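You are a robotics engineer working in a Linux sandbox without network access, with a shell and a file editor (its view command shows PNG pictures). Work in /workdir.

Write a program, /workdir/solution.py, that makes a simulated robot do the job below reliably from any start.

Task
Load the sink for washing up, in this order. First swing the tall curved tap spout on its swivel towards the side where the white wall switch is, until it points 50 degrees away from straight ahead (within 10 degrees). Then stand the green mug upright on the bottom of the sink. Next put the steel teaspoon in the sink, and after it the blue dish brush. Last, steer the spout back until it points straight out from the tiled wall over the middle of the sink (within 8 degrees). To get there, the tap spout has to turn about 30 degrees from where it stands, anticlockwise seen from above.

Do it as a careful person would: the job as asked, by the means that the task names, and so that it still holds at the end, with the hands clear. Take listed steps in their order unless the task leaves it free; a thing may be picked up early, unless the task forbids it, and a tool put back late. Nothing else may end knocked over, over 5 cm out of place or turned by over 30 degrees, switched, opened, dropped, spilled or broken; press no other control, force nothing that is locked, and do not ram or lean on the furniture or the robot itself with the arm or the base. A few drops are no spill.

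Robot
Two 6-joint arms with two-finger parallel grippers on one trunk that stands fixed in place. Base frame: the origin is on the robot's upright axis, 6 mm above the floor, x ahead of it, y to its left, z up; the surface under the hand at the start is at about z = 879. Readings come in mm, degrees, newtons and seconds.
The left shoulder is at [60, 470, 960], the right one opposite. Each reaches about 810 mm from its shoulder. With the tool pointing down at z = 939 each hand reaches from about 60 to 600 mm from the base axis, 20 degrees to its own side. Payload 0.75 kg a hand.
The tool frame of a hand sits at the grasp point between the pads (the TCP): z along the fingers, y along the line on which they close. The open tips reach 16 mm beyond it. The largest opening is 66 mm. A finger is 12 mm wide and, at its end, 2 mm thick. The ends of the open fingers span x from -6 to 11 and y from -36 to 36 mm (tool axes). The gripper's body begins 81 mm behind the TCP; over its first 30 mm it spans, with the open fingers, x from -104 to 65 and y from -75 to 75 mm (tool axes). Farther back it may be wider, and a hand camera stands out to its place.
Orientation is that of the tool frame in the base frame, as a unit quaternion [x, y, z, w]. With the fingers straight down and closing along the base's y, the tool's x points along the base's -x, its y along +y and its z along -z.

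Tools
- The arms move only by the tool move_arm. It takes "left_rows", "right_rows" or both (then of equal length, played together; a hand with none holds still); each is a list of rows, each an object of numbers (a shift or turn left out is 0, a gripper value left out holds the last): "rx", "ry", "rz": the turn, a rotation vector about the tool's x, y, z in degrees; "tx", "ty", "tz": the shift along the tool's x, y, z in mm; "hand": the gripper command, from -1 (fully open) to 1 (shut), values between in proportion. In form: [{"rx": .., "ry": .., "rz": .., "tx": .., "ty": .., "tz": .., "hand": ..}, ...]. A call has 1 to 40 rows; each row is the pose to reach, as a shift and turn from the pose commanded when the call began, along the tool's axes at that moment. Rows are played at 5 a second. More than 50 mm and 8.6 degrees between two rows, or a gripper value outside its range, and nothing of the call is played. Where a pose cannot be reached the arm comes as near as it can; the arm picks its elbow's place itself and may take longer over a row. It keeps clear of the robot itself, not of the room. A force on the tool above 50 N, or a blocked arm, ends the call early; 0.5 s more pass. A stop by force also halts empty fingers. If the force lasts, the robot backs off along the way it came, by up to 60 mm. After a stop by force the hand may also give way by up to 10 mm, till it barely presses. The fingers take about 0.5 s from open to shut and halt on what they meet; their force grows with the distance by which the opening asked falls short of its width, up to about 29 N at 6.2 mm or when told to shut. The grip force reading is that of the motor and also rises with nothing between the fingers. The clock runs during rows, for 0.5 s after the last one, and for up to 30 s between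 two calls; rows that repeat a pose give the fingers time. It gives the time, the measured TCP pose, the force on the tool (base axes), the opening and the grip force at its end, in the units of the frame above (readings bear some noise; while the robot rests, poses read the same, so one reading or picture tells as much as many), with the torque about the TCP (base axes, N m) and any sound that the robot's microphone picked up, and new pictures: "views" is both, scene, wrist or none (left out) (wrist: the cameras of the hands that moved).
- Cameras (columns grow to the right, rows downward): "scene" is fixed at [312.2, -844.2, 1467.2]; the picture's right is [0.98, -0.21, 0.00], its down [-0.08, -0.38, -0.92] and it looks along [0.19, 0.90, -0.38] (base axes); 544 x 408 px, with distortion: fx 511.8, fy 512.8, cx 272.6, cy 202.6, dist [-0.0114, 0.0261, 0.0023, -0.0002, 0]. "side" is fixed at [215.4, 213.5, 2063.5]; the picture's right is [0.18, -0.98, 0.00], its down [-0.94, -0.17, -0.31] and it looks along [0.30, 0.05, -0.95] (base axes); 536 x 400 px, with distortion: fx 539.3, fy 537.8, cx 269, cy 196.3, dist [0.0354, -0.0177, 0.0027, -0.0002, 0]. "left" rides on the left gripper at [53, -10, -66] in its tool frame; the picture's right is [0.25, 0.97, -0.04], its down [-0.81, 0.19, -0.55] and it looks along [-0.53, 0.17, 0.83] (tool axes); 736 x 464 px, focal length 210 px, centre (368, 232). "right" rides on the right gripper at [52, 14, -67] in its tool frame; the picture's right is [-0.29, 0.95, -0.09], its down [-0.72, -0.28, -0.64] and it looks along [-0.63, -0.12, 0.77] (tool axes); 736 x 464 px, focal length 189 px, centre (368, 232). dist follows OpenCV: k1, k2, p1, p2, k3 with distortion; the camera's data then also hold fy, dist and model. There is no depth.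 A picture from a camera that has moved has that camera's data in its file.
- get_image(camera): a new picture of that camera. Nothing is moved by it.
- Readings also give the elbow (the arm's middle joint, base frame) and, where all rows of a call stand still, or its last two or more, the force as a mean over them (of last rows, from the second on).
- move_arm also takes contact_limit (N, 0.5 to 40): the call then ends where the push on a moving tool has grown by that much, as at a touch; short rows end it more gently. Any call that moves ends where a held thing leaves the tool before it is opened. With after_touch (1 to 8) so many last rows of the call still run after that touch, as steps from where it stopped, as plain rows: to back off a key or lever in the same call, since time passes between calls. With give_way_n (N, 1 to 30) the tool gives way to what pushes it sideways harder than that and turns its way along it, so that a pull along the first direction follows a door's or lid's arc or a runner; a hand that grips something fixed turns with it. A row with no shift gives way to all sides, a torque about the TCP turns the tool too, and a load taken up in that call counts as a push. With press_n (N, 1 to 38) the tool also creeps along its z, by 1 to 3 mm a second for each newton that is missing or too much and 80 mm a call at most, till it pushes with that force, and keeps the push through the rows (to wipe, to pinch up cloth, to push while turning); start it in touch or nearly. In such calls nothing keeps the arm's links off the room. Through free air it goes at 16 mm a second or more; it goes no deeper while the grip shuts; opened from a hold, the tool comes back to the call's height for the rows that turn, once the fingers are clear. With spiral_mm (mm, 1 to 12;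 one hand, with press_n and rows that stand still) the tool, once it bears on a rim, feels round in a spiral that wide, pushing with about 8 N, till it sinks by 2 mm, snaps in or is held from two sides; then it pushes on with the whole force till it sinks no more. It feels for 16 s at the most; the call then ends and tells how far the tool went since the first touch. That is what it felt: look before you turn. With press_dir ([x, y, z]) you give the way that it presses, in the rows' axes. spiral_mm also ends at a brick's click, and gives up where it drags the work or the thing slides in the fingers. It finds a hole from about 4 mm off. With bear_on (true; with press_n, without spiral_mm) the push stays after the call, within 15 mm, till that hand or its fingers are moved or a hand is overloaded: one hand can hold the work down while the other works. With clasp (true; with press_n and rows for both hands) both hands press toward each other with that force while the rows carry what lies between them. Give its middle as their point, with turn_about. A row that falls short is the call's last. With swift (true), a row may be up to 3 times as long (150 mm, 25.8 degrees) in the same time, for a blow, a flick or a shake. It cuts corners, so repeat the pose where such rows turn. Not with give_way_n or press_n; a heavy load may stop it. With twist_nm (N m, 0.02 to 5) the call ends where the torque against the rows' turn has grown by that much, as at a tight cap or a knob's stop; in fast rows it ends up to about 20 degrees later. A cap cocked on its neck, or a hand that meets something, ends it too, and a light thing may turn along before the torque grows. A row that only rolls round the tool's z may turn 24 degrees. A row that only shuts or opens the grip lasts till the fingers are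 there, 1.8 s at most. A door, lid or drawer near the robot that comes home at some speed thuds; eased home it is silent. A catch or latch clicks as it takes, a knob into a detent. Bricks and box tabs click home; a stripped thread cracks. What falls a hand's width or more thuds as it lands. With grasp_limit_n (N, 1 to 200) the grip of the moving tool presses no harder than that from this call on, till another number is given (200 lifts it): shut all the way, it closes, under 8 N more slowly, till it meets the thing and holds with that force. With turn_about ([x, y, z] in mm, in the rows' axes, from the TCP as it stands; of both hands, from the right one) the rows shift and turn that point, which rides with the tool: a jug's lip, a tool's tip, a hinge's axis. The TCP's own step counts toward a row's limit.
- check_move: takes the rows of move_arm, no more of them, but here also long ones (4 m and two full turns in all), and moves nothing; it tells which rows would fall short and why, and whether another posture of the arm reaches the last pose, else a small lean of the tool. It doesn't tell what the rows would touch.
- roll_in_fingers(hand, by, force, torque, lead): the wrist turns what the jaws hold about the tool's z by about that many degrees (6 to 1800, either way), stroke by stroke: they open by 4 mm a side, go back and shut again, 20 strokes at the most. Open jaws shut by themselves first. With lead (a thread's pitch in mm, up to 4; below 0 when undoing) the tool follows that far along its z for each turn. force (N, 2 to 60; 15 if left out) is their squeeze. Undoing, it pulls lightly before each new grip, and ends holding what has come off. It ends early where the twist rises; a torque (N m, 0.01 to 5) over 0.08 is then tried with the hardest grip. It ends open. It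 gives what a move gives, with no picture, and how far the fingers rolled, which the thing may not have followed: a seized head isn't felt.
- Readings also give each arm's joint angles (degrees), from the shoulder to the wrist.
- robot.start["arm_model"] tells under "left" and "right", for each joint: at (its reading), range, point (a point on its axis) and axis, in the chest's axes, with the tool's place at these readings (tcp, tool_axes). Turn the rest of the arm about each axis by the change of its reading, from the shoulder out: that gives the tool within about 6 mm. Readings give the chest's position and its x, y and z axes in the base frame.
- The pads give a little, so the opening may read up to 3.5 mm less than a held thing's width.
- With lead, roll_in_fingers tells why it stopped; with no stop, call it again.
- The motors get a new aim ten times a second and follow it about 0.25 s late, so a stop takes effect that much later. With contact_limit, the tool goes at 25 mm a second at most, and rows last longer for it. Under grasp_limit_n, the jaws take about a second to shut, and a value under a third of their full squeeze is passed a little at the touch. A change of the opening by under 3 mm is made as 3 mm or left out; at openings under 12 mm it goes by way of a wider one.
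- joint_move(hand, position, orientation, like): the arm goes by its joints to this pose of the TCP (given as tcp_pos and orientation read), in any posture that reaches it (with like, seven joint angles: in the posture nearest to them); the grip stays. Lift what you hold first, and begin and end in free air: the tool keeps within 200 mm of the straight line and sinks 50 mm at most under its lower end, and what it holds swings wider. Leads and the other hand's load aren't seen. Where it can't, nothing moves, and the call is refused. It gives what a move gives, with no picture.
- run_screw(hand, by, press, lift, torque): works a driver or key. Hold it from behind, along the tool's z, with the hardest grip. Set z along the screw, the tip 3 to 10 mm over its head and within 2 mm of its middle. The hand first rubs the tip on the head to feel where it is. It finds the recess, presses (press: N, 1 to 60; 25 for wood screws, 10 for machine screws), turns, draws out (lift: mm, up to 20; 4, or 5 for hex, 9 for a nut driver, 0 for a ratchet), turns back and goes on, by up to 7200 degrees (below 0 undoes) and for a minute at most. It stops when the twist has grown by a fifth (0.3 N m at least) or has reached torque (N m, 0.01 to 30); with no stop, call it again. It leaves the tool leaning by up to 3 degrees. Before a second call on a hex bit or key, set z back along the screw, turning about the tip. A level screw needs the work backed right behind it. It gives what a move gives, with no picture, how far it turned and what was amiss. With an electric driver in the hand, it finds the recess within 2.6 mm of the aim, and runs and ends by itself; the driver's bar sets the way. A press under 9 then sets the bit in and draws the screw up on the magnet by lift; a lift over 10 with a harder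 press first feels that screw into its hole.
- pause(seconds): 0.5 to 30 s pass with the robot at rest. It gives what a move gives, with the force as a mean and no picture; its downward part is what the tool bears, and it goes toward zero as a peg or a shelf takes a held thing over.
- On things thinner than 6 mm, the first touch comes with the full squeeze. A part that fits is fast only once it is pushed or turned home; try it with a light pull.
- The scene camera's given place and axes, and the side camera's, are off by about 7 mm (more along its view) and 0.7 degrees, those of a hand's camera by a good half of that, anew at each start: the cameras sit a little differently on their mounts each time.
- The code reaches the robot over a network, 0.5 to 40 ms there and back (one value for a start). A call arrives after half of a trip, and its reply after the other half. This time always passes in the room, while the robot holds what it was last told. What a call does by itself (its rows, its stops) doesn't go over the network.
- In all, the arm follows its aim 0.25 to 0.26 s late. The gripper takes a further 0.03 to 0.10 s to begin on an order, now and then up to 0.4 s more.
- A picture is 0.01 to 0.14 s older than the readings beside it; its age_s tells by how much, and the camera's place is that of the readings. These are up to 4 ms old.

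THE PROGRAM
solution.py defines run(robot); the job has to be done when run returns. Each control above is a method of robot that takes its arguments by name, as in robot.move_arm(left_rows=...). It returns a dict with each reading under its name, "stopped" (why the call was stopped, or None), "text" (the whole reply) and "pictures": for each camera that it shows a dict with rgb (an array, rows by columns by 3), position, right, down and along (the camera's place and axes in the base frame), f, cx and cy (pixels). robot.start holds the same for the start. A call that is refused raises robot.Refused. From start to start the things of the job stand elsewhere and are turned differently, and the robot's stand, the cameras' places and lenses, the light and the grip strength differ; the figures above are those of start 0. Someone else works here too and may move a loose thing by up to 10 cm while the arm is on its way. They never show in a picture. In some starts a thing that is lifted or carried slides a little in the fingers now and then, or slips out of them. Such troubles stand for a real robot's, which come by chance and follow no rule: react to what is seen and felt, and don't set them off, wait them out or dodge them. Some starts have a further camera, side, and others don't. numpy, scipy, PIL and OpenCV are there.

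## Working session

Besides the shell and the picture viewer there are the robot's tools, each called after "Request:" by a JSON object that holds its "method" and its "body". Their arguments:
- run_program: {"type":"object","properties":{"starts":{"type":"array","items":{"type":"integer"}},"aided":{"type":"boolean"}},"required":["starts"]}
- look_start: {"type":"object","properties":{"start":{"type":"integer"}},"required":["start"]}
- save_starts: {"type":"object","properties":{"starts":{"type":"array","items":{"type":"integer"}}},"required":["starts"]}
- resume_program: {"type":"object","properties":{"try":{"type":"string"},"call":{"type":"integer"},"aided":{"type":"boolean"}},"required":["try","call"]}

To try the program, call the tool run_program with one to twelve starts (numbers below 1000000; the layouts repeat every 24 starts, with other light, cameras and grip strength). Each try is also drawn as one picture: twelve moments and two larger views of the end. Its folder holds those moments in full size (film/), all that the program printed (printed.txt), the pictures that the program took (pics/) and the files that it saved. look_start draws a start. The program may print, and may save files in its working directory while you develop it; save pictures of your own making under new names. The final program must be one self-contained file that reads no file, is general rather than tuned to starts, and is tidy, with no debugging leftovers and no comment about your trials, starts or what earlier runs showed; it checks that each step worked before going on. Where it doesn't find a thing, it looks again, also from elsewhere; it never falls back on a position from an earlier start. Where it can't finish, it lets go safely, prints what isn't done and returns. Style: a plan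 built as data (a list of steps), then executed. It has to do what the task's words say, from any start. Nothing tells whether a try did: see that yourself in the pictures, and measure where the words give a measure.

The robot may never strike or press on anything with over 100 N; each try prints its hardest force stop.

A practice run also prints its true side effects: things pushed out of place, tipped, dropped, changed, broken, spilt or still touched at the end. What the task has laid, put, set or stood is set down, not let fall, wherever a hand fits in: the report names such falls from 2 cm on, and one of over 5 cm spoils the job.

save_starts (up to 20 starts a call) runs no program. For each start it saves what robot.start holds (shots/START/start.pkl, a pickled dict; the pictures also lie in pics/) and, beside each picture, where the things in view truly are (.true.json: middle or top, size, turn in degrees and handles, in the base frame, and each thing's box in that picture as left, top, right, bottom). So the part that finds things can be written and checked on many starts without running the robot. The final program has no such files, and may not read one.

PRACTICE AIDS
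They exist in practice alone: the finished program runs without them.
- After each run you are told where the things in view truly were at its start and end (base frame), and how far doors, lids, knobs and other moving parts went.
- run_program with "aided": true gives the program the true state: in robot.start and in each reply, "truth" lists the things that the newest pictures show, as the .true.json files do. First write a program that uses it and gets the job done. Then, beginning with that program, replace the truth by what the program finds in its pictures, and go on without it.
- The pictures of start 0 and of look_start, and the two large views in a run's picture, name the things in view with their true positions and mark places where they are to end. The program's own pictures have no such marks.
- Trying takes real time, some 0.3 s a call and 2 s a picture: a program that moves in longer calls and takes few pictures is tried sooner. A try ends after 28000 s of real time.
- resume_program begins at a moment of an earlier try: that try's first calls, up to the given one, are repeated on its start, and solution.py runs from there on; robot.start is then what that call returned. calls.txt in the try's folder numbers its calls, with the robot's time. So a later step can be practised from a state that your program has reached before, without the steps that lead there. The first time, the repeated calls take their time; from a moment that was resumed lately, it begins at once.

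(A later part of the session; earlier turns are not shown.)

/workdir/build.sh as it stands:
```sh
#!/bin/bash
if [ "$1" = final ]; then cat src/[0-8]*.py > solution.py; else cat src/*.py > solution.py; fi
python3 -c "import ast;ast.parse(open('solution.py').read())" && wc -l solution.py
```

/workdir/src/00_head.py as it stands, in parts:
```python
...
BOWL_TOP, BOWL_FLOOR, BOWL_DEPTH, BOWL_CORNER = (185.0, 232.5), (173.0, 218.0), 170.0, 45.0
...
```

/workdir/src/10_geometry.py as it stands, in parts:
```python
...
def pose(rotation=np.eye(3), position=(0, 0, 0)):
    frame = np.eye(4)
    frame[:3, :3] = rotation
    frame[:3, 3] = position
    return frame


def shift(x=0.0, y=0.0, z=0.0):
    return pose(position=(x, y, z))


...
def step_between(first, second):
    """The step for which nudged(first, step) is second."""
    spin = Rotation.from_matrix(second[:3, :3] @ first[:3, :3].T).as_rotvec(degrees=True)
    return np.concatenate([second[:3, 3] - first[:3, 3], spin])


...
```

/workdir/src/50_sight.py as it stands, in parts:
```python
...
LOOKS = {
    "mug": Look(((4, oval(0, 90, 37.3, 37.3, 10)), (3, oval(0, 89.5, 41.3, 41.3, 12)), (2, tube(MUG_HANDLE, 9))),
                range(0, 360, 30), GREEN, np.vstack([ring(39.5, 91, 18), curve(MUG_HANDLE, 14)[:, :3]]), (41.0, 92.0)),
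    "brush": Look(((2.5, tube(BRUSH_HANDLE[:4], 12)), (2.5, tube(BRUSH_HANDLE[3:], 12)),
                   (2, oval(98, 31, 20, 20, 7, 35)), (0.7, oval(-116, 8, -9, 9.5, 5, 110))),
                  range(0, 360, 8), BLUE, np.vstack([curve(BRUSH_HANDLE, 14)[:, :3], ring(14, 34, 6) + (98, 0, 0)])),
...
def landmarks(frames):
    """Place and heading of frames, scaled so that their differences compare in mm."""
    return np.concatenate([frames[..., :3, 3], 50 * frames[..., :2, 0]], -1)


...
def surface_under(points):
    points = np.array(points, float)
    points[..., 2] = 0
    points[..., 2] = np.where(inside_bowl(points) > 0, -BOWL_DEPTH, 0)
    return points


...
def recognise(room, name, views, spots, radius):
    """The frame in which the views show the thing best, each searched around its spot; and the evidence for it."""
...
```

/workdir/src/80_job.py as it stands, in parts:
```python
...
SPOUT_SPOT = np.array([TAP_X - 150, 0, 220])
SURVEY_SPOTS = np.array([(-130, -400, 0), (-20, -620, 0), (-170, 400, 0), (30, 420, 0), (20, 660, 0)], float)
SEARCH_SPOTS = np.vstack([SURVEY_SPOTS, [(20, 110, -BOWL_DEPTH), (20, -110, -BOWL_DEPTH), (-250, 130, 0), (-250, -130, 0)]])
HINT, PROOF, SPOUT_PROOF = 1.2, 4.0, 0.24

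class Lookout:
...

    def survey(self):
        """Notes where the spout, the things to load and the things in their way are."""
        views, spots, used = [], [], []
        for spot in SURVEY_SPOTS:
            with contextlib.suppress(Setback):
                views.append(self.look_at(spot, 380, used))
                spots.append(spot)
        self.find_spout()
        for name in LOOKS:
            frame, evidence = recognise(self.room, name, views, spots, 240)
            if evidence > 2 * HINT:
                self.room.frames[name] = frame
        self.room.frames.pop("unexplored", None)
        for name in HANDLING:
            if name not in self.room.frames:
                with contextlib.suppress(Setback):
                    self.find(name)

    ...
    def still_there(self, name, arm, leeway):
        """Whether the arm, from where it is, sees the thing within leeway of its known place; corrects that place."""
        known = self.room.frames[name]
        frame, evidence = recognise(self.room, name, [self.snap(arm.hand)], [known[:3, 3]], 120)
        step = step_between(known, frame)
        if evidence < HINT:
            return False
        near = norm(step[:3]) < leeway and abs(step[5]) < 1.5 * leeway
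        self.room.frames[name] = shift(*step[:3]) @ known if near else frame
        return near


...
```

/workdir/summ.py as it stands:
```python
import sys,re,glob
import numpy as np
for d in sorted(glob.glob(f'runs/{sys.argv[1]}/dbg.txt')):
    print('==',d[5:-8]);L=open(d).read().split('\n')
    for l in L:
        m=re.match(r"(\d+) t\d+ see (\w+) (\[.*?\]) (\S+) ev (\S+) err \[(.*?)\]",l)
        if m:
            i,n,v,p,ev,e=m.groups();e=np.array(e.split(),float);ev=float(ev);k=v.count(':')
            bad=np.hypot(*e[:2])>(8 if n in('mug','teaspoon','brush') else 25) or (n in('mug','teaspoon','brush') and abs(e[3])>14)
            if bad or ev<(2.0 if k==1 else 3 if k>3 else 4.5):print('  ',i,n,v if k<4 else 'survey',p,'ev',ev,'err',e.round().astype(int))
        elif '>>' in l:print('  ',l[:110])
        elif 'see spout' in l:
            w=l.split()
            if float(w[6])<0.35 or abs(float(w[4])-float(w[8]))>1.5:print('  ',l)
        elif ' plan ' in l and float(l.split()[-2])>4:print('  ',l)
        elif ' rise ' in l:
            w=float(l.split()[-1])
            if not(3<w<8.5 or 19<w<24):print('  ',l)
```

View /workdir/v/m.jpg

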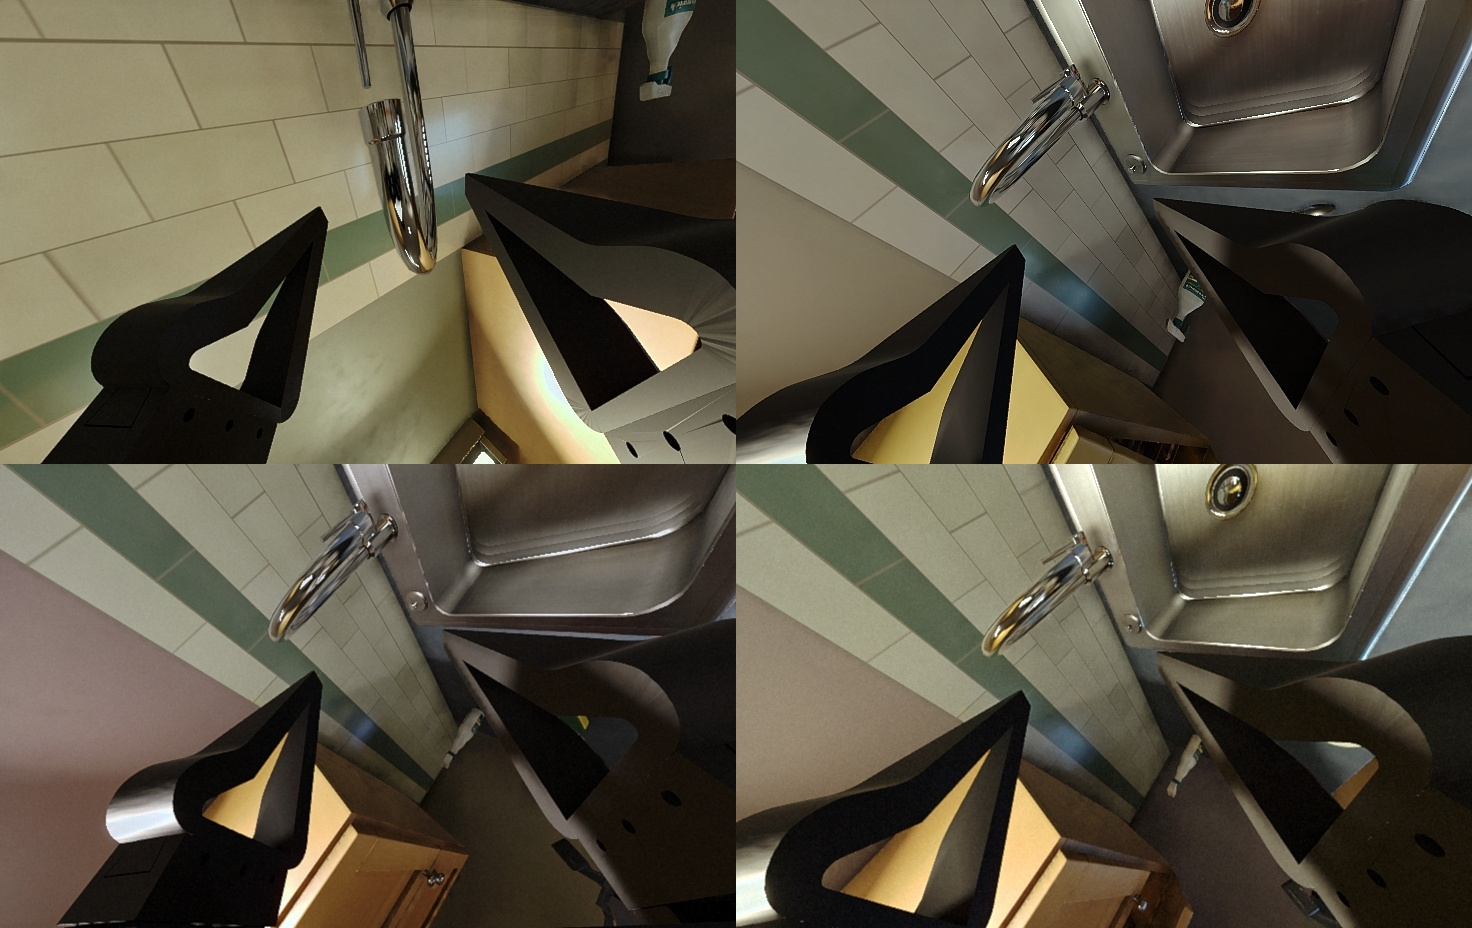

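```bash
cd /workdir && python3 - <<'E'
p='/workdir/src/80_job.py';s=open(p).read()
s=s.replace('(30, 420, 0), (20, 660, 0)]','(30, 420, 0), (70, 720, 130)]')
s=s.replace('''SEARCH_SPOTS = np.vstack([SURVEY_SPOTS, [(20, 110, -BOWL_DEPTH), (20, -110, -BOWL_DEPTH), (-250, 130, 0), (-250, -130, 0)]])
HINT, PROOF, SPOUT_PROOF = 1.2, 4.0, 0.24''','''SEARCH_SPOTS = surface_under([(x, y, 0) for x in (-200, 50) for y in (380, -380, 120, -120, 600)])
HINT, PROOF, SPOUT_PROOF = 1.2, 4.2, 0.22''')
s=s.replace('''        for name in LOOKS:
            frame, evidence = recognise(self.room, name, views, spots, 240)
            if evidence > 2 * HINT:
                self.room.frames[name] = frame
''','''        self.note_new_things(LOOKS, views, spots)
''').replace('''    def survey''','''    def note_new_things(self, names, views, spots):
        for name in names:
            if views and name not in self.room.frames:
                frame, evidence = recognise(self.room, name, views, spots, 240)
                if evidence > 1.5 * HINT:
                    self.room.frames[name] = frame

    def survey''').replace('''                    self.room.frames[name] = frame
                    return frame
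''','''                    self.room.frames[name] = frame
                    self.note_new_things(("sponge", "bottle"), views, aims)
                    return frame
''')
s=s.replace('''        step = step_between(known, frame)
        if evidence < HINT:
            return False
        near = norm(step[:3]) < leeway and abs(step[5]) < 1.5 * leeway
        self.room.frames[name] = shift(*step[:3]) @ known if near else frame
        return near
''','''        if evidence < 0.3:
            return False
        self.room.frames[name] = pose(known[:3, :3], frame[:3, 3]) if name == "mug" else frame
        return norm(landmarks(self.room.frames[name]) - landmarks(known)) < leeway
''')
open(p,'w').write(s)
E
./build.sh
```

```text
1495 solution.py
```

Request:
{"method": "run_program", "body": {"starts": [51,56,60,63,64,65,66,67,68,69,70,71], "aided": true}}

```text
start 51: the program ran to its end; ended at 404 s after 166 calls; force stops 0; side effects: none; picture: runs/015_start51/film.png
truly, at the start (base frame, mm): tap spout middle [768.0, 339.0, 1151.0], turned to 20.0 degrees (shut 0.0, open 60.0); mug middle [316.0, 691.0, 925.0], turned -16.0 degrees; sink bowl inside top [604.0, 346.0, 709.0], turned -83.0 degrees; teaspoon middle [585.0, 703.0, 883.0], turned 171.0 degrees; dish brush middle [545.0, -110.0, 899.0], turned -168.0 degrees; dishwasher program dial middle [390.0, -387.0, 760.0], turned to 0.0 degrees (shut 0.0, open 240.0); dishwasher power button middle [391.0, -327.0, 754.0], slid to -0.0 (shut 0.0, open 2.0)
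truly, at the end (base frame, mm): tap spout middle [760.0, 366.0, 1151.0], turned to -0.7 degrees (shut 0.0, open 60.0); mug middle [554.0, 179.0, 755.0], turned -121.0 degrees; sink bowl inside top [604.0, 346.0, 709.0], turned -83.0 degrees; teaspoon middle [622.0, 438.0, 713.0], turned 61.0 degrees; dish brush middle [534.0, 396.0, 729.0], turned 110.0 degrees; dishwasher program dial middle [390.0, -387.0, 760.0], turned to 0.0 degrees (shut 0.0, open 240.0); dishwasher power button middle [391.0, -327.0, 754.0], slid to -0.0 (shut 0.0, open 2.0); dishwasher start button middle [433.0, -664.0, 754.0], slid to -0.0 (shut 0.0, open 2.0)
truly, parts that move: tap spout turns from 0 (shut) to 60 (open) degrees: 20 at the start, -0.7 to 48.7 on the way, -0.7 at the end; dishwasher program dial turns from 0 (shut) to 240 (open) degrees: 0 at the start, 0 to 0 on the way, 0 at the end; dishwasher power button slides from 0 (shut) to 2 (open) mm: -0 at the start, -0 to -0 on the way, -0 at the end; sink light switch slides from 0 (shut) to 10 (open) mm: 10 at the start, 10 to 10 on the way, 10 at the end; surface spray trigger turns from 0 (shut) to 20 (open) degrees: -0 at the start, -0 to -0 on the way, -0 at the end; tap lever turns from 0 (shut) to 40 (open) degrees: 0 at the start, 0 to 0 on the way, 0 at the end; right sink counter sink cupboard door turns from 0 (shut) to 94 (open) degrees: 0 at the start, 0 to 0 on the way, 0 at the end; left sink counter sink cupboard door turns from 0 (shut) to 94 (open) degrees: 0 at the start, 0 to 0 on the way, 0 at the end
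Setback while trying to put the teaspoon in the sink: no way was found to bring the teaspoon into the sink
Setback while trying to put the teaspoon in the sink: no way was found to bring the teaspoon into the sink
All steps are done.

start 56: the program ran to its end; ended at 366 s after 170 calls; force stops 0; side effects: none; picture: runs/015_start56/film.png
truly, at the start (base frame, mm): tap spout middle [724.0, -196.0, 1167.0], turned to 20.0 degrees (shut 0.0, open 60.0); mug middle [347.0, 214.0, 941.0], turned 0.0 degrees; sink bowl inside top [563.0, -166.0, 725.0], turned -91.0 degrees; teaspoon middle [532.0, 197.0, 898.0], turned 25.0 degrees; dish brush middle [386.0, -502.0, 915.0], turned -151.0 degrees; sponge middle [357.0, 399.0, 911.0]
truly, at the end (base frame, mm): tap spout middle [720.0, -170.0, 1167.0], turned to 0.7 degrees (shut 0.0, open 60.0); mug middle [512.0, -57.0, 771.0], turned -173.0 degrees; sink bowl inside top [563.0, -166.0, 725.0], turned -91.0 degrees; teaspoon middle [627.0, -279.0, 728.0], turned -128.0 degrees; dish brush middle [505.0, -208.0, 745.0], turned 117.0 degrees; sponge middle [357.0, 399.0, 911.0]
truly, parts that move: tap spout turns from 0 (shut) to 60 (open) degrees: 20 at the start, 0.7 to 48.5 on the way, 0.7 at the end; surface spray trigger turns from 0 (shut) to 20 (open) degrees: -0 at the start, -0 to -0 on the way, -0 at the end; mug cupboard left door turns from 0 (shut) to 100 (open) degrees: 16.6 at the start, 16.6 to 16.6 on the way, 16.6 at the end; tap lever turns from 0 (shut) to 40 (open) degrees: 0 at the start, 0 to 0 on the way, 0 at the end; second sink counter drawer slides from 0 (shut) to 475 (open) mm: 0 at the start, 0 to 0 on the way, 0 at the end; top sink counter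 drawer slides from 0 (shut) to 475 (open) mm: 0 at the start, 0 to 0 on the way, 0 at the end; right sink counter sink cupboard door turns from 0 (shut) to 94 (open) degrees: 0 at the start, 0 to 0 on the way, 0 at the end
All steps are done.

start 60: the program ran to its end; ended at 444 s after 202 calls; force stops 0; side effects: none; picture: runs/015_start60/film.png
truly, at the start (base frame, mm): tap spout middle [779.0, -143.0, 1150.0], turned to 20.0 degrees (shut 0.0, open 60.0); mug middle [313.0, 191.0, 924.0], turned -62.0 degrees; sink bowl inside top [616.0, -136.0, 708.0], turned -83.0 degrees; teaspoon middle [443.0, 302.0, 882.0], turned -99.0 degrees; dish brush middle [536.0, -447.0, 898.0], turned 1.0 degrees; sponge middle [301.0, 339.0, 894.0]; surface spray trigger middle [660.0, 572.0, 1103.0], turned to -0.0 degrees (shut 0.0, open 20.0); surface spray middle [634.0, 546.0, 1013.0], turned -135.0 degrees; mug middle [623.0, 556.0, 1424.0], turned -85.0 degrees; top sink counter drawer middle [471.0, 535.0, 750.0], slid to 0.0 (shut 0.0, open 475.0)
truly, at the end (base frame, mm): tap spout middle [772.0, -118.0, 1150.0], turned to 0.2 degrees (shut 0.0, open 60.0); mug middle [546.0, -59.0, 754.0], turned 58.0 degrees; sink bowl inside top [616.0, -136.0, 708.0], turned -83.0 degrees; teaspoon middle [571.0, -264.0, 712.0], turned -123.0 degrees; dish brush middle [604.0, -210.0, 728.0], turned -14.0 degrees; sponge middle [301.0, 339.0, 894.0]; surface spray middle [634.0, 546.0, 1013.0], turned -135.0 degrees; surface spray trigger middle [660.0, 572.0, 1103.0], turned to -0.0 degrees (shut 0.0, open 20.0); top sink counter drawer middle [471.0, 535.0, 750.0], slid to 0.0 (shut 0.0, open 475.0)
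truly, parts that move: tap spout turns from 0 (shut) to 60 (open) degrees: 20 at the start, 0.2 to 49.3 on the way, 0.2 at the end; surface spray trigger turns from 0 (shut) to 20 (open) degrees: -0 at the start, -0 to -0 on the way, -0 at the end; top sink counter drawer slides from 0 (shut) to 475 (open) mm: 0 at the start, 0 to 0 on the way, 0 at the end; tap lever turns from 0 (shut) to 40 (open) degrees: 0 at the start, 0 to 0 on the way, 0 at the end; second sink counter drawer slides from 0 (shut) to 475 (open) mm: 0 at the start, 0 to 0 on the way, 0 at the end; right sink counter sink cupboard door turns from 0 (shut) to 94 (open) degrees: 0 at the start, 0 to 0 on the way, 0 at the end
   >> 131 stopped in row 6 (right hand): the held thing left the tool; the commanded pose is now the measured one
Setback while trying to put the teaspoon in the sink: the right arm stopped in row 6 (right hand): the held thing left the tool; the commanded pose is now the measured one
All steps are done.

start 63: the program ran to its end; ended at 319 s after 144 calls; force stops 0; side effects: none; picture: runs/015_start63/film.png
truly, at the start (base frame, mm): tap spout middle [707.0, -134.0, 1149.0], turned to 20.0 degrees (shut 0.0, open 60.0); mug middle [366.0, 189.0, 923.0], turned -47.0 degrees; sink bowl inside top [544.0, -111.0, 707.0], turned -89.0 degrees; teaspoon middle [594.0, 271.0, 880.0], turned -30.0 degrees; dish brush middle [440.0, -476.0, 897.0], turned -62.0 degrees; sponge middle [298.0, 436.0, 893.0]
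truly, at the end (base frame, mm): tap spout middle [701.0, -108.0, 1149.0], turned to 0.7 degrees (shut 0.0, open 60.0); mug middle [485.0, 21.0, 753.0], turned -86.0 degrees; sink bowl inside top [544.0, -111.0, 707.0], turned -89.0 degrees; teaspoon middle [481.0, -214.0, 710.0], turned 151.0 degrees; dish brush middle [598.0, -205.0, 726.0], turned 44.0 degrees; sponge middle [298.0, 436.0, 893.0]
truly, parts that move: tap spout turns from 0 (shut) to 60 (open) degrees: 20 at the start, 0.7 to 49.2 on the way, 0.7 at the end; surface spray trigger turns from 0 (shut) to 20 (open) degrees: -0 at the start, -0 to -0 on the way, -0 at the end; tap lever turns from 0 (shut) to 40 (open) degrees: 0 at the start, 0 to 0 on the way, 0 at the end
Setback while trying to stand the mug in the sink: the mug is not where it was
All steps are done.

start 64: the program ran to its end; ended at 326 s after 140 calls; force stops 0; side effects: none; picture: runs/015_start64/film.png
truly, at the start (base frame, mm): tap spout middle [726.0, 336.0, 1155.0], turned to 20.0 degrees (shut 0.0, open 60.0); mug middle [408.0, 713.0, 929.0], turned -48.0 degrees; sink bowl inside top [563.0, 353.0, 712.0], turned -86.0 degrees; teaspoon middle [560.0, 709.0, 886.0], turned -109.0 degrees; dish brush middle [551.0, -19.0, 902.0], turned 62.0 degrees; dishwasher program dial middle [305.0, -367.0, 764.0], turned to 0.0 degrees (shut 0.0, open 240.0)
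truly, at the end (base frame, mm): tap spout middle [720.0, 363.0, 1155.0], turned to -0.1 degrees (shut 0.0, open 60.0); mug middle [512.0, 258.0, 759.0], turned -89.0 degrees; sink bowl inside top [563.0, 353.0, 712.0], turned -86.0 degrees; teaspoon middle [507.0, 437.0, 716.0], turned -42.0 degrees; dish brush middle [644.0, 397.0, 732.0], turned 104.0 degrees; dishwasher program dial middle [305.0, -367.0, 764.0], turned to 0.0 degrees (shut 0.0, open 240.0)
truly, parts that move: tap spout turns from 0 (shut) to 60 (open) degrees: 20 at the start, -0.1 to 49.7 on the way, -0.1 at the end; dishwasher program dial turns from 0 (shut) to 240 (open) degrees: 0 at the start, 0 to 0 on the way, 0 at the end; sink light switch slides from 0 (shut) to 10 (open) mm: 10 at the start, 10 to 10 on the way, 10 at the end; surface spray trigger turns from 0 (shut) to 20 (open) degrees: -0 at the start, -0 to -0 on the way, -0 at the end; tap lever turns from 0 (shut) to 40 (open) degrees: 0 at the start, 0 to 0 on the way, 0 at the end
Setback while trying to stand the mug in the sink: the mug is not where it was
   >> 75 stopped in row 7 (left hand): the held thing left the tool; the commanded pose is now the measured one
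Setback while trying to put the teaspoon in the sink: the left arm stopped in row 7 (left hand): the held thing left the tool; the commanded pose is now the measured one
All steps are done.

start 65: the program ran to its end; ended at 511 s after 231 calls; force stops 0; side effects: none; picture: runs/015_start65/film.png
truly, at the start (base frame, mm): tap spout middle [746.0, -149.0, 1162.0], turned to 20.0 degrees (shut 0.0, open 60.0); mug middle [490.0, 279.0, 936.0], turned 17.0 degrees; sink bowl inside top [585.0, -118.0, 720.0], turned -92.0 degrees; teaspoon middle [638.0, 259.0, 894.0], turned 52.0 degrees; dish brush middle [360.0, -469.0, 910.0], turned 150.0 degrees; sponge middle [364.0, 398.0, 906.0]; surface spray trigger middle [665.0, 694.0, 1115.0], turned to -0.0 degrees (shut 0.0, open 20.0)
truly, at the end (base frame, mm): tap spout middle [742.0, -122.0, 1162.0], turned to 0.1 degrees (shut 0.0, open 60.0); mug middle [493.0, -10.0, 766.0], turned 84.0 degrees; sink bowl inside top [585.0, -118.0, 720.0], turned -92.0 degrees; teaspoon middle [532.0, -165.0, 724.0], turned 1.0 degrees; dish brush middle [598.0, -229.0, 740.0], turned -154.0 degrees; sponge middle [364.0, 398.0, 906.0]; top sink counter drawer middle [538.0, 567.0, 762.0], slid to 0.0 (shut 0.0, open 475.0)
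truly, parts that move: tap spout turns from 0 (shut) to 60 (open) degrees: 20 at the start, 0.1 to 49.2 on the way, 0.1 at the end; surface spray trigger turns from 0 (shut) to 20 (open) degrees: -0 at the start, -0 to -0 on the way, -0 at the end; top sink counter drawer slides from 0 (shut) to 475 (open) mm: 0 at the start, 0 to 0 on the way, 0 at the end; tap lever turns from 0 (shut) to 40 (open) degrees: 0 at the start, 0 to 0 on the way, 0 at the end; left sink counter sink cupboard door turns from 0 (shut) to 94 (open) degrees: 0 at the start, 0 to 0 on the way, 0 at the end; second sink counter drawer slides from 0 (shut) to 475 (open) mm: 0 at the start, 0 to 0 on the way, 0 at the end; right sink counter sink cupboard door turns from 0 (shut) to 94 (open) degrees: 0 at the start, 0 to 0 on the way, 0 at the end; dishwasher program dial turns from 0 (shut) to 240 (open) degrees: 0 at the start, 0 to 0 on the way, 0 at the end
Setback while trying to put the teaspoon in the sink: the teaspoon is not where it was
   >> 148 stopped in row 12 (right hand): the held thing left the tool; the commanded pose is now the measured one
Setback while trying to put the teaspoon in the sink: the right arm stopped in row 12 (right hand): the held thing left the tool; the commanded pose is now the measured one
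Setback while trying to put the dish brush in the sink: the brush is not where it was
All steps are done.

start 66: the program ran to its end; ended at 585 s after 225 calls; force stops 0; side effects: none; picture: runs/015_start66/film.png
truly, at the start (base frame, mm): tap spout middle [697.0, 253.0, 1148.0], turned to 20.0 degrees (shut 0.0, open 60.0); mug middle [312.0, 599.0, 922.0], turned 67.0 degrees; sink bowl inside top [534.0, 272.0, 706.0], turned -87.0 degrees; teaspoon middle [600.0, 732.0, 879.0], turned -113.0 degrees; dish brush middle [577.0, -139.0, 895.0], turned -14.0 degrees; dish rack middle [647.0, -447.0, 938.0], turned -87.0 degrees
truly, at the end (base frame, mm): tap spout middle [691.0, 278.0, 1148.0], turned to 1.0 degrees (shut 0.0, open 60.0); mug middle [541.0, 426.0, 752.0], turned 66.0 degrees; sink bowl inside top [534.0, 272.0, 706.0], turned -87.0 degrees; teaspoon middle [473.0, 269.0, 709.0], turned -170.0 degrees; dish brush middle [537.0, 175.0, 725.0], turned -154.0 degrees; dishwasher program dial middle [268.0, -445.0, 757.0], turned to 0.0 degrees (shut 0.0, open 240.0); sponge middle [377.0, 738.0, 892.0]; dish rack middle [647.0, -447.0, 938.0], turned -87.0 degrees
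truly, parts that move: tap spout turns from 0 (shut) to 60 (open) degrees: 20 at the start, 1 to 50.9 on the way, 1 at the end; sink light switch slides from 0 (shut) to 10 (open) mm: 10 at the start, 10 to 10 on the way, 10 at the end; surface spray trigger turns from 0 (shut) to 20 (open) degrees: -0 at the start, -0 to -0 on the way, -0 at the end; tap lever turns from 0 (shut) to 40 (open) degrees: 0 at the start, 0 to 0 on the way, 0 at the end; second sink counter drawer slides from 0 (shut) to 475 (open) mm: 0 at the start, 0 to 0 on the way, 0 at the end; left sink counter sink cupboard door turns from 0 (shut) to 94 (open) degrees: 0 at the start, 0 to 0 on the way, 0 at the end; right sink counter sink cupboard door turns from 0 (shut) to 94 (open) degrees: 0 at the start, 0 to 0 on the way, 0 at the end; dishwasher program dial turns from 0 (shut) to 240 (open) degrees: 0 at the start, 0 to 0 on the way, 0 at the end
Setback while trying to put the teaspoon in the sink: the teaspoon is not where it was
All steps are done.

start 67: the program ran to its end; ended at 324 s after 151 calls; force stops 0; side effects: none; picture: runs/015_start67/film.png
truly, at the start (base frame, mm): tap spout middle [751.0, -97.0, 1157.0], turned to 20.0 degrees (shut 0.0, open 60.0); mug middle [611.0, 263.0, 930.0], turned -91.0 degrees; sink bowl inside top [589.0, -71.0, 714.0], turned -90.0 degrees; teaspoon middle [651.0, 393.0, 888.0], turned -81.0 degrees; dish brush middle [408.0, -459.0, 904.0], turned -33.0 degrees; sponge middle [479.0, 404.0, 901.0]; surface spray trigger middle [626.0, 689.0, 1110.0], turned to -0.0 degrees (shut 0.0, open 20.0); surface spray middle [651.0, 663.0, 1019.0], turned -47.0 degrees
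truly, at the end (base frame, mm): tap spout middle [746.0, -71.0, 1157.0], turned to 0.9 degrees (shut 0.0, open 60.0); mug middle [521.0, -6.0, 760.0], turned -85.0 degrees; sink bowl inside top [589.0, -71.0, 714.0], turned -90.0 degrees; teaspoon middle [520.0, -172.0, 718.0], turned -62.0 degrees; dish brush middle [639.0, -169.0, 734.0], turned 44.0 degrees; sponge middle [479.0, 404.0, 901.0]; surface spray trigger middle [626.0, 689.0, 1110.0], turned to -0.0 degrees (shut 0.0, open 20.0); surface spray middle [651.0, 663.0, 1019.0], turned -47.0 degrees; dishwasher program dial middle [290.0, -774.0, 765.0], turned to 0.0 degrees (shut 0.0, open 240.0)
truly, parts that move: tap spout turns from 0 (shut) to 60 (open) degrees: 20 at the start, 0.9 to 48.7 on the way, 0.9 at the end; surface spray trigger turns from 0 (shut) to 20 (open) degrees: -0 at the start, -0 to -0 on the way, -0 at the end; dishwasher program dial turns from 0 (shut) to 240 (open) degrees: 0 at the start, 0 to 0 on the way, 0 at the end; tap lever turns from 0 (shut) to 40 (open) degrees: 0 at the start, 0 to 0 on the way, 0 at the end; left sink counter sink cupboard door turns from 0 (shut) to 94 (open) degrees: 0 at the start, 0 to 0 on the way, 0 at the end; second sink counter drawer slides from 0 (shut) to 475 (open) mm: 0 at the start, 0 to 0 on the way, 0 at the end; top sink counter drawer slides from 0 (shut) to 475 (open) mm: 0 at the start, 0 to 0 on the way, 0 at the end; right sink counter sink cupboard door turns from 0 (shut) to 94 (open) degrees: 0 at the start, 0 to 0 on the way, 0 at the end
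All steps are done.

start 68: the program ran to its end; ended at 315 s after 142 calls; force stops 0; side effects: none; picture: runs/015_start68/film.png
truly, at the start (base frame, mm): tap spout middle [720.0, -154.0, 1156.0], turned to 20.0 degrees (shut 0.0, open 60.0); mug middle [375.0, 223.0, 930.0], turned 147.0 degrees; sink bowl inside top [561.0, -115.0, 714.0], turned -95.0 degrees; teaspoon middle [586.0, 380.0, 887.0], turned 127.0 degrees; dish brush middle [334.0, -470.0, 904.0], turned -115.0 degrees; sponge middle [496.0, 426.0, 900.0]
truly, at the end (base frame, mm): tap spout middle [717.0, -128.0, 1156.0], turned to 0.5 degrees (shut 0.0, open 60.0); mug middle [466.0, -19.0, 760.0], turned -98.0 degrees; sink bowl inside top [561.0, -115.0, 714.0], turned -95.0 degrees; teaspoon middle [628.0, -196.0, 717.0], turned -50.0 degrees; dish brush middle [491.0, -140.0, 733.0], turned -121.0 degrees; sponge middle [496.0, 426.0, 900.0]
truly, parts that move: tap spout turns from 0 (shut) to 60 (open) degrees: 20 at the start, 0.5 to 49.3 on the way, 0.5 at the end; surface spray trigger turns from 0 (shut) to 20 (open) degrees: -0 at the start, -0 to -0 on the way, -0 at the end; tap lever turns from 0 (shut) to 40 (open) degrees: 0 at the start, 0 to 0 on the way, 0 at the end; left sink counter sink cupboard door turns from 0 (shut) to 94 (open) degrees: 0 at the start, 0 to 0 on the way, 0 at the end; second sink counter drawer slides from 0 (shut) to 475 (open) mm: 0 at the start, 0 to 0 on the way, 0 at the end; right sink counter sink cupboard door turns from 0 (shut) to 94 (open) degrees: 0 at the start, 0 to 0 on the way, 0 at the end
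All steps are done.

start 69: the program ran to its end; ended at 379 s after 169 calls; force stops 0; side effects: none; picture: runs/015_start69/film.png
truly, at the start (base frame, mm): tap spout middle [703.0, -103.0, 1148.0], turned to 20.0 degrees (shut 0.0, open 60.0); mug middle [413.0, 368.0, 921.0], turned -109.0 degrees; sink bowl inside top [542.0, -70.0, 705.0], turned -93.0 degrees; teaspoon middle [509.0, 248.0, 880.0], turned 20.0 degrees; dish brush middle [482.0, -448.0, 895.0], turned 77.0 degrees; sponge middle [544.0, 481.0, 892.0]
truly, at the end (base frame, mm): tap spout middle [699.0, -78.0, 1148.0], turned to 0.9 degrees (shut 0.0, open 60.0); mug middle [468.0, 61.0, 751.0], turned -159.0 degrees; sink bowl inside top [542.0, -70.0, 705.0], turned -93.0 degrees; teaspoon middle [490.0, -62.0, 709.0], turned 138.0 degrees; dish brush middle [523.0, -166.0, 725.0], turned 18.0 degrees; sponge middle [544.0, 481.0, 892.0]
truly, parts that move: tap spout turns from 0 (shut) to 60 (open) degrees: 20 at the start, 0.9 to 48.7 on the way, 0.9 at the end; surface spray trigger turns from 0 (shut) to 20 (open) degrees: -0 at the start, -0 to -0 on the way, -0 at the end; tap lever turns from 0 (shut) to 40 (open) degrees: 0 at the start, 0 to 0 on the way, 0 at the end
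Setback while trying to put the teaspoon in the sink: the teaspoon is not where it was
All steps are done.

start 70: the program ran to its end; ended at 397 s after 170 calls; force stops 0; side effects: none; picture: runs/015_start70/film.png
truly, at the start (base frame, mm): tap spout middle [714.0, -259.0, 1162.0], turned to 20.0 degrees (shut 0.0, open 60.0); mug middle [339.0, 103.0, 936.0], turned 110.0 degrees; sink bowl inside top [552.0, -233.0, 720.0], turned -90.0 degrees; teaspoon middle [560.0, 102.0, 893.0], turned -90.0 degrees; dish brush middle [351.0, -655.0, 910.0], turned 166.0 degrees; sponge middle [371.0, 275.0, 906.0]; surface spray middle [665.0, 578.0, 1025.0], turned -148.0 degrees; surface spray trigger middle [696.0, 598.0, 1115.0], turned to -0.0 degrees (shut 0.0, open 20.0)
truly, at the end (base frame, mm): tap spout middle [709.0, -233.0, 1162.0], turned to 0.2 degrees (shut 0.0, open 60.0); mug middle [627.0, -106.0, 766.0], turned 73.0 degrees; sink bowl inside top [552.0, -233.0, 720.0], turned -90.0 degrees; teaspoon middle [491.0, -163.0, 723.0], turned -34.0 degrees; dish brush middle [590.0, -320.0, 740.0], turned -137.0 degrees; sponge middle [371.0, 275.0, 906.0]; surface spray middle [665.0, 578.0, 1025.0], turned -148.0 degrees; surface spray trigger middle [696.0, 598.0, 1115.0], turned to -0.0 degrees (shut 0.0, open 20.0)
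truly, parts that move: tap spout turns from 0 (shut) to 60 (open) degrees: 20 at the start, 0.2 to 49.3 on the way, 0.2 at the end; surface spray trigger turns from 0 (shut) to 20 (open) degrees: -0 at the start, -0 to -0 on the way, -0 at the end; dishwasher program dial turns from 0 (shut) to 240 (open) degrees: 0 at the start, 0 to 0 on the way, 0 at the end; tap lever turns from 0 (shut) to 40 (open) degrees: 0 at the start, 0 to 0 on the way, 0 at the end; top sink counter drawer slides from 0 (shut) to 475 (open) mm: 0 at the start, 0 to 0 on the way, 0 at the end; second sink counter drawer slides from 0 (shut) to 475 (open) mm: 0 at the start, 0 to 0 on the way, 0 at the end; left sink counter sink cupboard door turns from 0 (shut) to 94 (open) degrees: 0 at the start, 0 to 0 on the way, 0 at the end; right sink counter sink cupboard door turns from 0 (shut) to 94 (open) degrees: 0 at the start, 0 to 0 on the way, 0 at the end
   >> 82 stopped in row 6 (left hand): the held thing left the tool; the commanded pose is now the measured one
Setback while trying to put the teaspoon in the sink: the left arm stopped in row 6 (left hand): the held thing left the tool; the commanded pose is now the measured one
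All steps are done.

start 71: the program ran to its end; ended at 398 s after 177 calls; force stops 0; side effects: none; picture: runs/015_start71/film.png
truly, at the start (base frame, mm): tap spout middle [764.0, -242.0, 1167.0], turned to 20.0 degrees (shut 0.0, open 60.0); mug middle [401.0, 190.0, 940.0], turned -127.0 degrees; sink bowl inside top [606.0, -197.0, 724.0], turned -96.0 degrees; teaspoon middle [613.0, 185.0, 898.0], turned -177.0 degrees; dish brush middle [368.0, -571.0, 914.0], turned -151.0 degrees; sponge middle [558.0, 371.0, 911.0]
truly, at the end (base frame, mm): tap spout middle [762.0, -216.0, 1167.0], turned to 1.2 degrees (shut 0.0, open 60.0); mug middle [675.0, -313.0, 770.0], turned -41.0 degrees; sink bowl inside top [606.0, -197.0, 724.0], turned -96.0 degrees; teaspoon middle [521.0, -312.0, 728.0], turned -176.0 degrees; dish brush middle [594.0, -144.0, 744.0], turned -160.0 degrees; sponge middle [558.0, 371.0, 911.0]
truly, parts that move: tap spout turns from 0 (shut) to 60 (open) degrees: 20 at the start, 1.2 to 48.7 on the way, 1.2 at the end; top sink counter drawer slides from 0 (shut) to 475 (open) mm: 0 at the start, 0 to 0 on the way, 0 at the end; surface spray trigger turns from 0 (shut) to 20 (open) degrees: -0 at the start, -0 to -0 on the way, -0 at the end; tap lever turns from 0 (shut) to 40 (open) degrees: 0 at the start, 0 to 0 on the way, 0 at the end; second sink counter drawer slides from 0 (shut) to 475 (open) mm: 0 at the start, 0 to 0 on the way, 0 at the end; right sink counter sink cupboard door turns from 0 (shut) to 94 (open) degrees: 0 at the start, 0 to 0 on the way, 0 at the end; dishwasher program dial turns from 0 (shut) to 240 (open) degrees: 0 at the start, 0 to 0 on the way, 0 at the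 end; left sink counter sink cupboard door turns from 0 (shut) to 94 (open) degrees: 0 at the start, 0 to 0 on the way, 0 at the end
All steps are done.
```

```bash
cd /workdir; sed -i 's/ev<(2.0 if k==1/ev<(1.5 if k==1/' summ.py; python3 summ.py '015*'
```

```text
== 015_start51
   21 bottle survey (130,774,0|85) ev 1.6 err [ 11   2   0 165]
   21 teaspoon survey (303,677,0|-84) ev 3.5 err [278 320   0  22]
   30 t83 see spout 50.5 ev 0.54 true 48.7
   34 bottle ['l32:374', 'l34:496'] (-26,439,0|157) ev 0.1 err [-145 -333    0 -123]
   55 teaspoon ['l55:352'] (285,504,0|92) ev 3.2 err [ 260  147    0 -162]
   57 teaspoon ['l55:359', 'l57:352'] (294,536,0|-96) ev 3.1 err [268 179   0  10]
   59 teaspoon ['l55:363', 'l57:337', 'l59:304'] (298,504,0|88) ev 4.3 err [ 272  147    0 -166]
   59 bottle ['l55:300', 'l57:477', 'l59:310'] (109,746,0|74) ev 0.9 err [-10 -27   0 154]
   61 teaspoon ['l61:290'] (288,498,0|92) ev 2.0 err [ 262  142    0 -162]
   63 teaspoon ['l61:290', 'l63:358'] (289,489,0|91) ev 2.4 err [ 264  132    0 -163]
   65 teaspoon ['l61:290', 'l63:367', 'l65:425'] (288,502,0|92) ev 3.6 err [ 263  145    0 -162]
   67 teaspoon ['l67:450'] (251,548,0|98) ev 1.6 err [ 226  192    0 -156]
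   69 teaspoon ['l67:532', 'l69:494'] (293,402,0|95) ev 3.9 err [ 268   45    0 -159]
   71 teaspoon ['l67:531', 'l69:494', 'l71:476'] (292,403,0|96) ev 4.9 err [ 267   47    0 -158]
   71 bottle ['l67:356', 'l69:648', 'l71:719'] (118,777,0|99) ev 2.5 err [ -1   5   0 179]
   73 teaspoon ['l73:334'] (298,563,0|-82) ev 2.1 err [272 207   0  24]
   75 teaspoon ['l73:310', 'l75:381'] (290,507,0|-91) ev 3.9 err [265 150   0  15]
   77 teaspoon ['l73:304', 'l75:388', 'l77:359'] (293,415,0|95) ev 3.3 err [ 268   58    0 -159]
   121 t305 rise right 28 tcp [-136.6 -443.3   43.2] err [-1.1 -0.8 -6.7] w 14.4
   142 brush ['l142:113'] (-272,-223,0|-86) ev 3.6 err [-4  7  2  1]
   145 t356 rise left 28 tcp [-272.5 -222.4   45.7] err [ 0.1  1.  -3.3] w 19.0
== 015_start56
   81 mug ['r81:209'] (-40,104,-170|146) ev 0.7 err [ 0 -2  0 -8]
== 015_start60
   26 mug survey (-264,376,0|-171) ev 3.4 err [ -1   2   0 -67]
   26 bottle survey (-286,530,0|96) ev -0.2 err [-385 -145    0 -122]
   43 bottle ['l39:253', 'r43:406'] (-265,513,0|69) ev 0.2 err [-365 -162    0 -149]
   52 mug ['l52:158'] (-265,375,0|-114) ev 1.3 err [ -2   1   0 -10]
   69 bottle ['l65:310', 'r69:526'] (-207,445,0|38) ev 0.0 err [-306 -230    0 -180]
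   94 bottle ['l92:306', 'l94:343'] (-288,393,0|-16) ev 0.3 err [-387 -282    0  126]
   120 bottle ['l116:304', 'r120:521'] (-218,433,0|61) ev 0.2 err [-317 -242    0 -158]
   131 t305 >> stopped in row 6 (right hand): the held thing left the tool; the commanded pose is now the measure
   138 bottle ['r134:319', 'l138:224'] (-308,351,0|62) ev 0.2 err [-407 -324    0 -156]
   163 bottle ['r161:374', 'r163:508'] (95,-434,0|5) ev 0.5 err [   -5 -1109     0   147]
   173 t389 rise right 28 tcp [-114.2 -302.9   47.8] err [-0.2  1.  -2. ] w 16.6
== 015_start63
   23 bottle survey (181,764,0|30) ev 2.1 err [  3   0   0 164]
   40 mug ['l40:222'] (-134,358,0|23) ev 4.2 err [ -3   2   0 106]
   124 t276 rise right 28 tcp [-118.5 -361.4   50.3] err [-0.7 -1.6  0.2] w 17.1
== 015_start64
   21 bottle survey (-246,-589,0|45) ev 0.4 err [ -378 -1364     0  -177]
   34 bottle ['l32:451', 'l34:452'] (-168,208,-170|117) ev 0.5 err [-300 -568 -170 -105]
   40 bottle ['l38:480', 'l40:449'] (-161,181,-170|93) ev 0.9 err [-293 -594 -170 -129]
   63 bottle ['l61:476', 'l63:499'] (93,182,-170|128) ev 0.3 err [ -39 -594 -170  -94]
   75 t192 >> stopped in row 7 (left hand): the held thing left the tool; the commanded pose is now the measured 
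   80 bottle ['l78:340', 'l80:358'] (-45,529,0|18) ev 0.7 err [-178 -247    0  157]
   110 bottle ['r106:227', 'l110:394'] (-243,-450,0|-3) ev 0.7 err [ -375 -1226     0   135]
   110 t266 plan brush left (91,37,-170|100) lean 30 cost 7.1 0.8s
   120 t282 rise left 28 tcp [ -34.7 -352.6   48.3] err [-0.5 -0.5  0.5] w 15.2
== 015_start65
   23 t51 see spout 20.8 ev 0.31 true 20.0
   23 bottle survey (90,789,0|150) ev 1.5 err [   5    2    0 -164]
   38 bottle ['l36:326', 'l38:349'] (-274,260,0|13) ev 0.0 err [-358 -527    0   59]
   67 bottle ['r63:299', 'l67:242'] (-316,281,0|12) ev -0.0 err [-401 -507    0   57]
   74 mug ['r74:196'] (-264,74,0|147) ev 2.5 err [  2  -4   0 -14]
   94 bottle ['l92:476', 'l94:537'] (158,230,-170|125) ev 0.2 err [  73 -558 -170  171]
   120 bottle ['r118:441', 'r120:546'] (-160,47,-170|58) ev -0.7 err [-244 -740 -170  104]
   137 bottle ['l133:285', 'r137:497'] (-236,353,0|58) ev 0.3 err [-321 -434    0  104]
   148 t338 >> stopped in row 12 (right hand): the held thing left the tool; the commanded pose is now the measur
   151 teaspoon ['r151:363'] (-39,226,0|179) ev 1.9 err [ 18 237 170 132]
   155 teaspoon ['r151:479', 'l155:413'] (-37,211,-170|180) ev 1.7 err [ 20 223   0 134]
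   161 bottle ['r159:316', 'r161:522'] (204,-26,0|81) ev 0.4 err [ 120 -814    0  126]
   185 bottle ['r183:425', 'r185:601'] (-149,-207,-170|37) ev 0.1 err [-234 -994 -170   82]
   192 brush ['r192:118'] (-230,-348,0|152) ev 2.0 err [-14   8   0   0]
   201 bottle ['r199:429', 'r201:606'] (-160,-187,-170|109) ev 0.1 err [-244 -974 -170  154]
   208 brush ['r208:104'] (-209,-361,0|152) ev 2.9 err [ 7 -4  0  0]
   211 t468 rise right 28 tcp [-204.2 -362.1   50.2] err [ 0.  -1.1  0.8] w 18.1
== 015_start66
   22 teaspoon survey (-9,-265,0|175) ev 4.0 err [ -98 -721    0 -159]
   56 teaspoon ['l56:397'] (35,-437,0|-23) ev 2.5 err [ -54 -893    0    3]
   60 teaspoon ['l56:501', 'r60:245'] (12,-561,0|-175) ev 3.5 err [  -78 -1016     0  -149]
   62 teaspoon ['l56:501', 'r60:246', 'r62:281'] (15,-561,0|-174) ev 2.7 err [  -75 -1017     0  -148]
   64 teaspoon ['r64:328'] (-11,-264,0|177) ev 1.7 err [-100 -720    0 -157]
   68 teaspoon ['r64:423', 'l68:665'] (107,-569,0|-177) ev 3.3 err [   18 -1025     0  -151]
   72 teaspoon ['r64:374', 'l68:647', 'r72:292'] (3,-564,0|1) ev 3.1 err [  -86 -1020     0    26]
   74 teaspoon ['r74:331'] (-34,-393,0|168) ev 1.7 err [-124 -850    0 -166]
   78 teaspoon ['r74:331', 'l78:415'] (-34,-393,0|166) ev 2.9 err [-124 -850    0 -168]
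   82 teaspoon ['r74:331', 'l78:415', 'r82:369'] (-34,-393,0|166) ev 3.2 err [-123 -849    0 -168]
   86 teaspoon ['l86:430'] (-79,-232,0|0) ev 2.9 err [-168 -688    0   26]
   88 teaspoon ['l86:467', 'l88:327'] (-146,-250,0|-179) ev 4.0 err [-236 -706    0 -154]
   92 teaspoon ['l86:470', 'l88:326', 'r92:473'] (-150,-252,0|-179) ev 4.3 err [-239 -708    0 -154]
   96 teaspoon ['l96:204'] (-72,-262,0|-179) ev 1.3 err [-162 -718    0 -154]
   98 teaspoon ['l98:232'] (-132,-254,0|179) ev 1.8 err [-221 -710    0 -155]
   102 teaspoon ['l98:334', 'r102:325'] (-36,-399,0|161) ev 2.2 err [-125 -856    0 -173]
   104 teaspoon ['r104:295'] (67,-532,0|-177) ev 1.8 err [ -22 -988    0 -151]
   106 teaspoon ['r104:286', 'r106:462'] (33,-267,0|178) ev 2.1 err [ -57 -723    0 -156]
   110 teaspoon ['l110:215'] (-318,-208,0|-105) ev 0.9 err [-407 -664    0  -79]
   112 teaspoon ['l112:457'] (-80,-215,-170|-179) ev 1.2 err [-170 -670 -170 -154]
   115 teaspoon ['l112:306', 'l115:371'] (-128,-262,0|-178) ev 2.2 err [-218 -718    0 -152]
   117 teaspoon ['l117:493'] (-76,-257,0|-179) ev 2.4 err [-166 -713    0 -154]
   119 teaspoon ['l117:496', 'l119:408'] (-73,-259,0|178) ev 3.1 err [-162 -715    0 -156]
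   123 teaspoon ['l117:497', 'l119:405', 'r123:358'] (-82,-260,0|178) ev 4.2 err [-172 -716    0 -156]
   127 teaspoon ['l127:314'] (-213,-29,0|-92) ev 1.5 err [-303 -485    0  -66]
   129 teaspoon ['l127:466', 'l129:580'] (-87,210,-170|179) ev 1.3 err [-177 -246 -170 -155]
   131 teaspoon ['l131:472'] (179,128,0|73) ev 2.3 err [  89 -328    0   98]
   133 teaspoon ['l131:596', 'l133:389'] (296,66,0|-98) ev 2.9 err [ 207 -390    0  -72]
   135 teaspoon ['l131:606', 'l133:388', 'l135:324'] (299,50,0|-92) ev 4.0 err [ 210 -406    0  -66]
   177 brush ['r177:101'] (11,-409,0|-17) ev 2.4 err [-11   3   0   0]
== 015_start67
   23 t51 see spout 16.2 ev 0.32 true 20.0
   23 bottle survey (74,733,0|144) ev 2.7 err [   9   -1    0 -168]
   47 mug ['l47:150'] (30,348,0|-3) ev 1.8 err [  2   1   0 123]
   119 brush ['r119:99'] (-194,-381,0|-34) ev 1.7 err [-12   6   0  -1]
   122 t266 rise right 28 tcp [-188.5 -382.8   50.9] err [0.3 0.9 0.6] w 17.3
   142 t309 see spout 12.2 ev 0.33 true 12.9
== 015_start68
   24 bottle survey (131,666,0|112) ev 2.1 err [   3   -7    0 -167]
   46 mug ['l46:159'] (-201,314,0|110) ev 1.1 err [ 2  2  0 -6]
== 015_start69
   22 bottle survey (111,776,0|102) ev 1.8 err [  -2   -7    0 -167]
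   22 teaspoon survey (300,621,0|83) ev 4.3 err [347 304   0 -30]
   58 teaspoon ['l58:272'] (298,628,0|86) ev 1.5 err [345 312   0 -26]
   60 teaspoon ['l58:267', 'l60:355'] (295,582,0|-98) ev 2.1 err [341 266   0 149]
   63 teaspoon ['l63:377'] (96,444,0|180) ev 1.2 err [142 128   0  68]
   66 teaspoon ['l63:464', 'l66:237'] (-47,317,0|112) ev 2.2 err [-1  1  0  0]
   149 t333 rise right 28 tcp [ -40.5 -383.9   49.3] err [ 1.5  0.3 -0.3] w 17.7
== 015_start70
   26 bottle survey (-102,221,-170|23) ev 0.2 err [-215 -590 -170  171]
   41 bottle ['l39:309', 'l41:502'] (1,441,0|10) ev -0.2 err [-112 -370    0  158]
   41 t106 plan mug right (62,110,-170|36) lean 20 cost 5.3 6.1s
   45 mug ['r45:217'] (-214,318,0|52) ev 3.6 err [ -2  -4   0 -23]
   51 mug ['r51:155'] (-217,318,0|58) ev 1.5 err [ -4  -5   0 -17]
   71 bottle ['l67:494', 'r71:407'] (155,196,-170|140) ev 0.2 err [  42 -615 -170  -72]
   82 t203 >> stopped in row 6 (left hand): the held thing left the tool; the commanded pose is now the measured 
   89 bottle ['l85:298', 'r89:256'] (-190,229,0|161) ev 0.2 err [-303 -582    0  -51]
   116 bottle ['l112:302', 'r116:501'] (-292,477,0|93) ev 0.1 err [-405 -334    0 -119]
   140 bottle ['r138:376', 'r140:491'] (-119,-655,0|132) ev 0.4 err [ -232 -1466     0   -80]
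   150 t354 rise right 28 tcp [-212.2 -418.7   50.2] err [-0.9 -1.5 -0.1] w 14.8
== 015_start71
   22 t46 see spout 20.5 ev 0.31 true 20.0
   22 bottle survey (107,804,0|88) ev 1.8 err [  -3    1    0 -175]
   39 mug ['l39:223'] (-238,371,0|-130) ev 4.7 err [-2  0  0 26]
   156 t354 rise right 28 tcp [-196.1 -401.    49.3] err [-0.2 -1.1 -0.6] w 16.1
```

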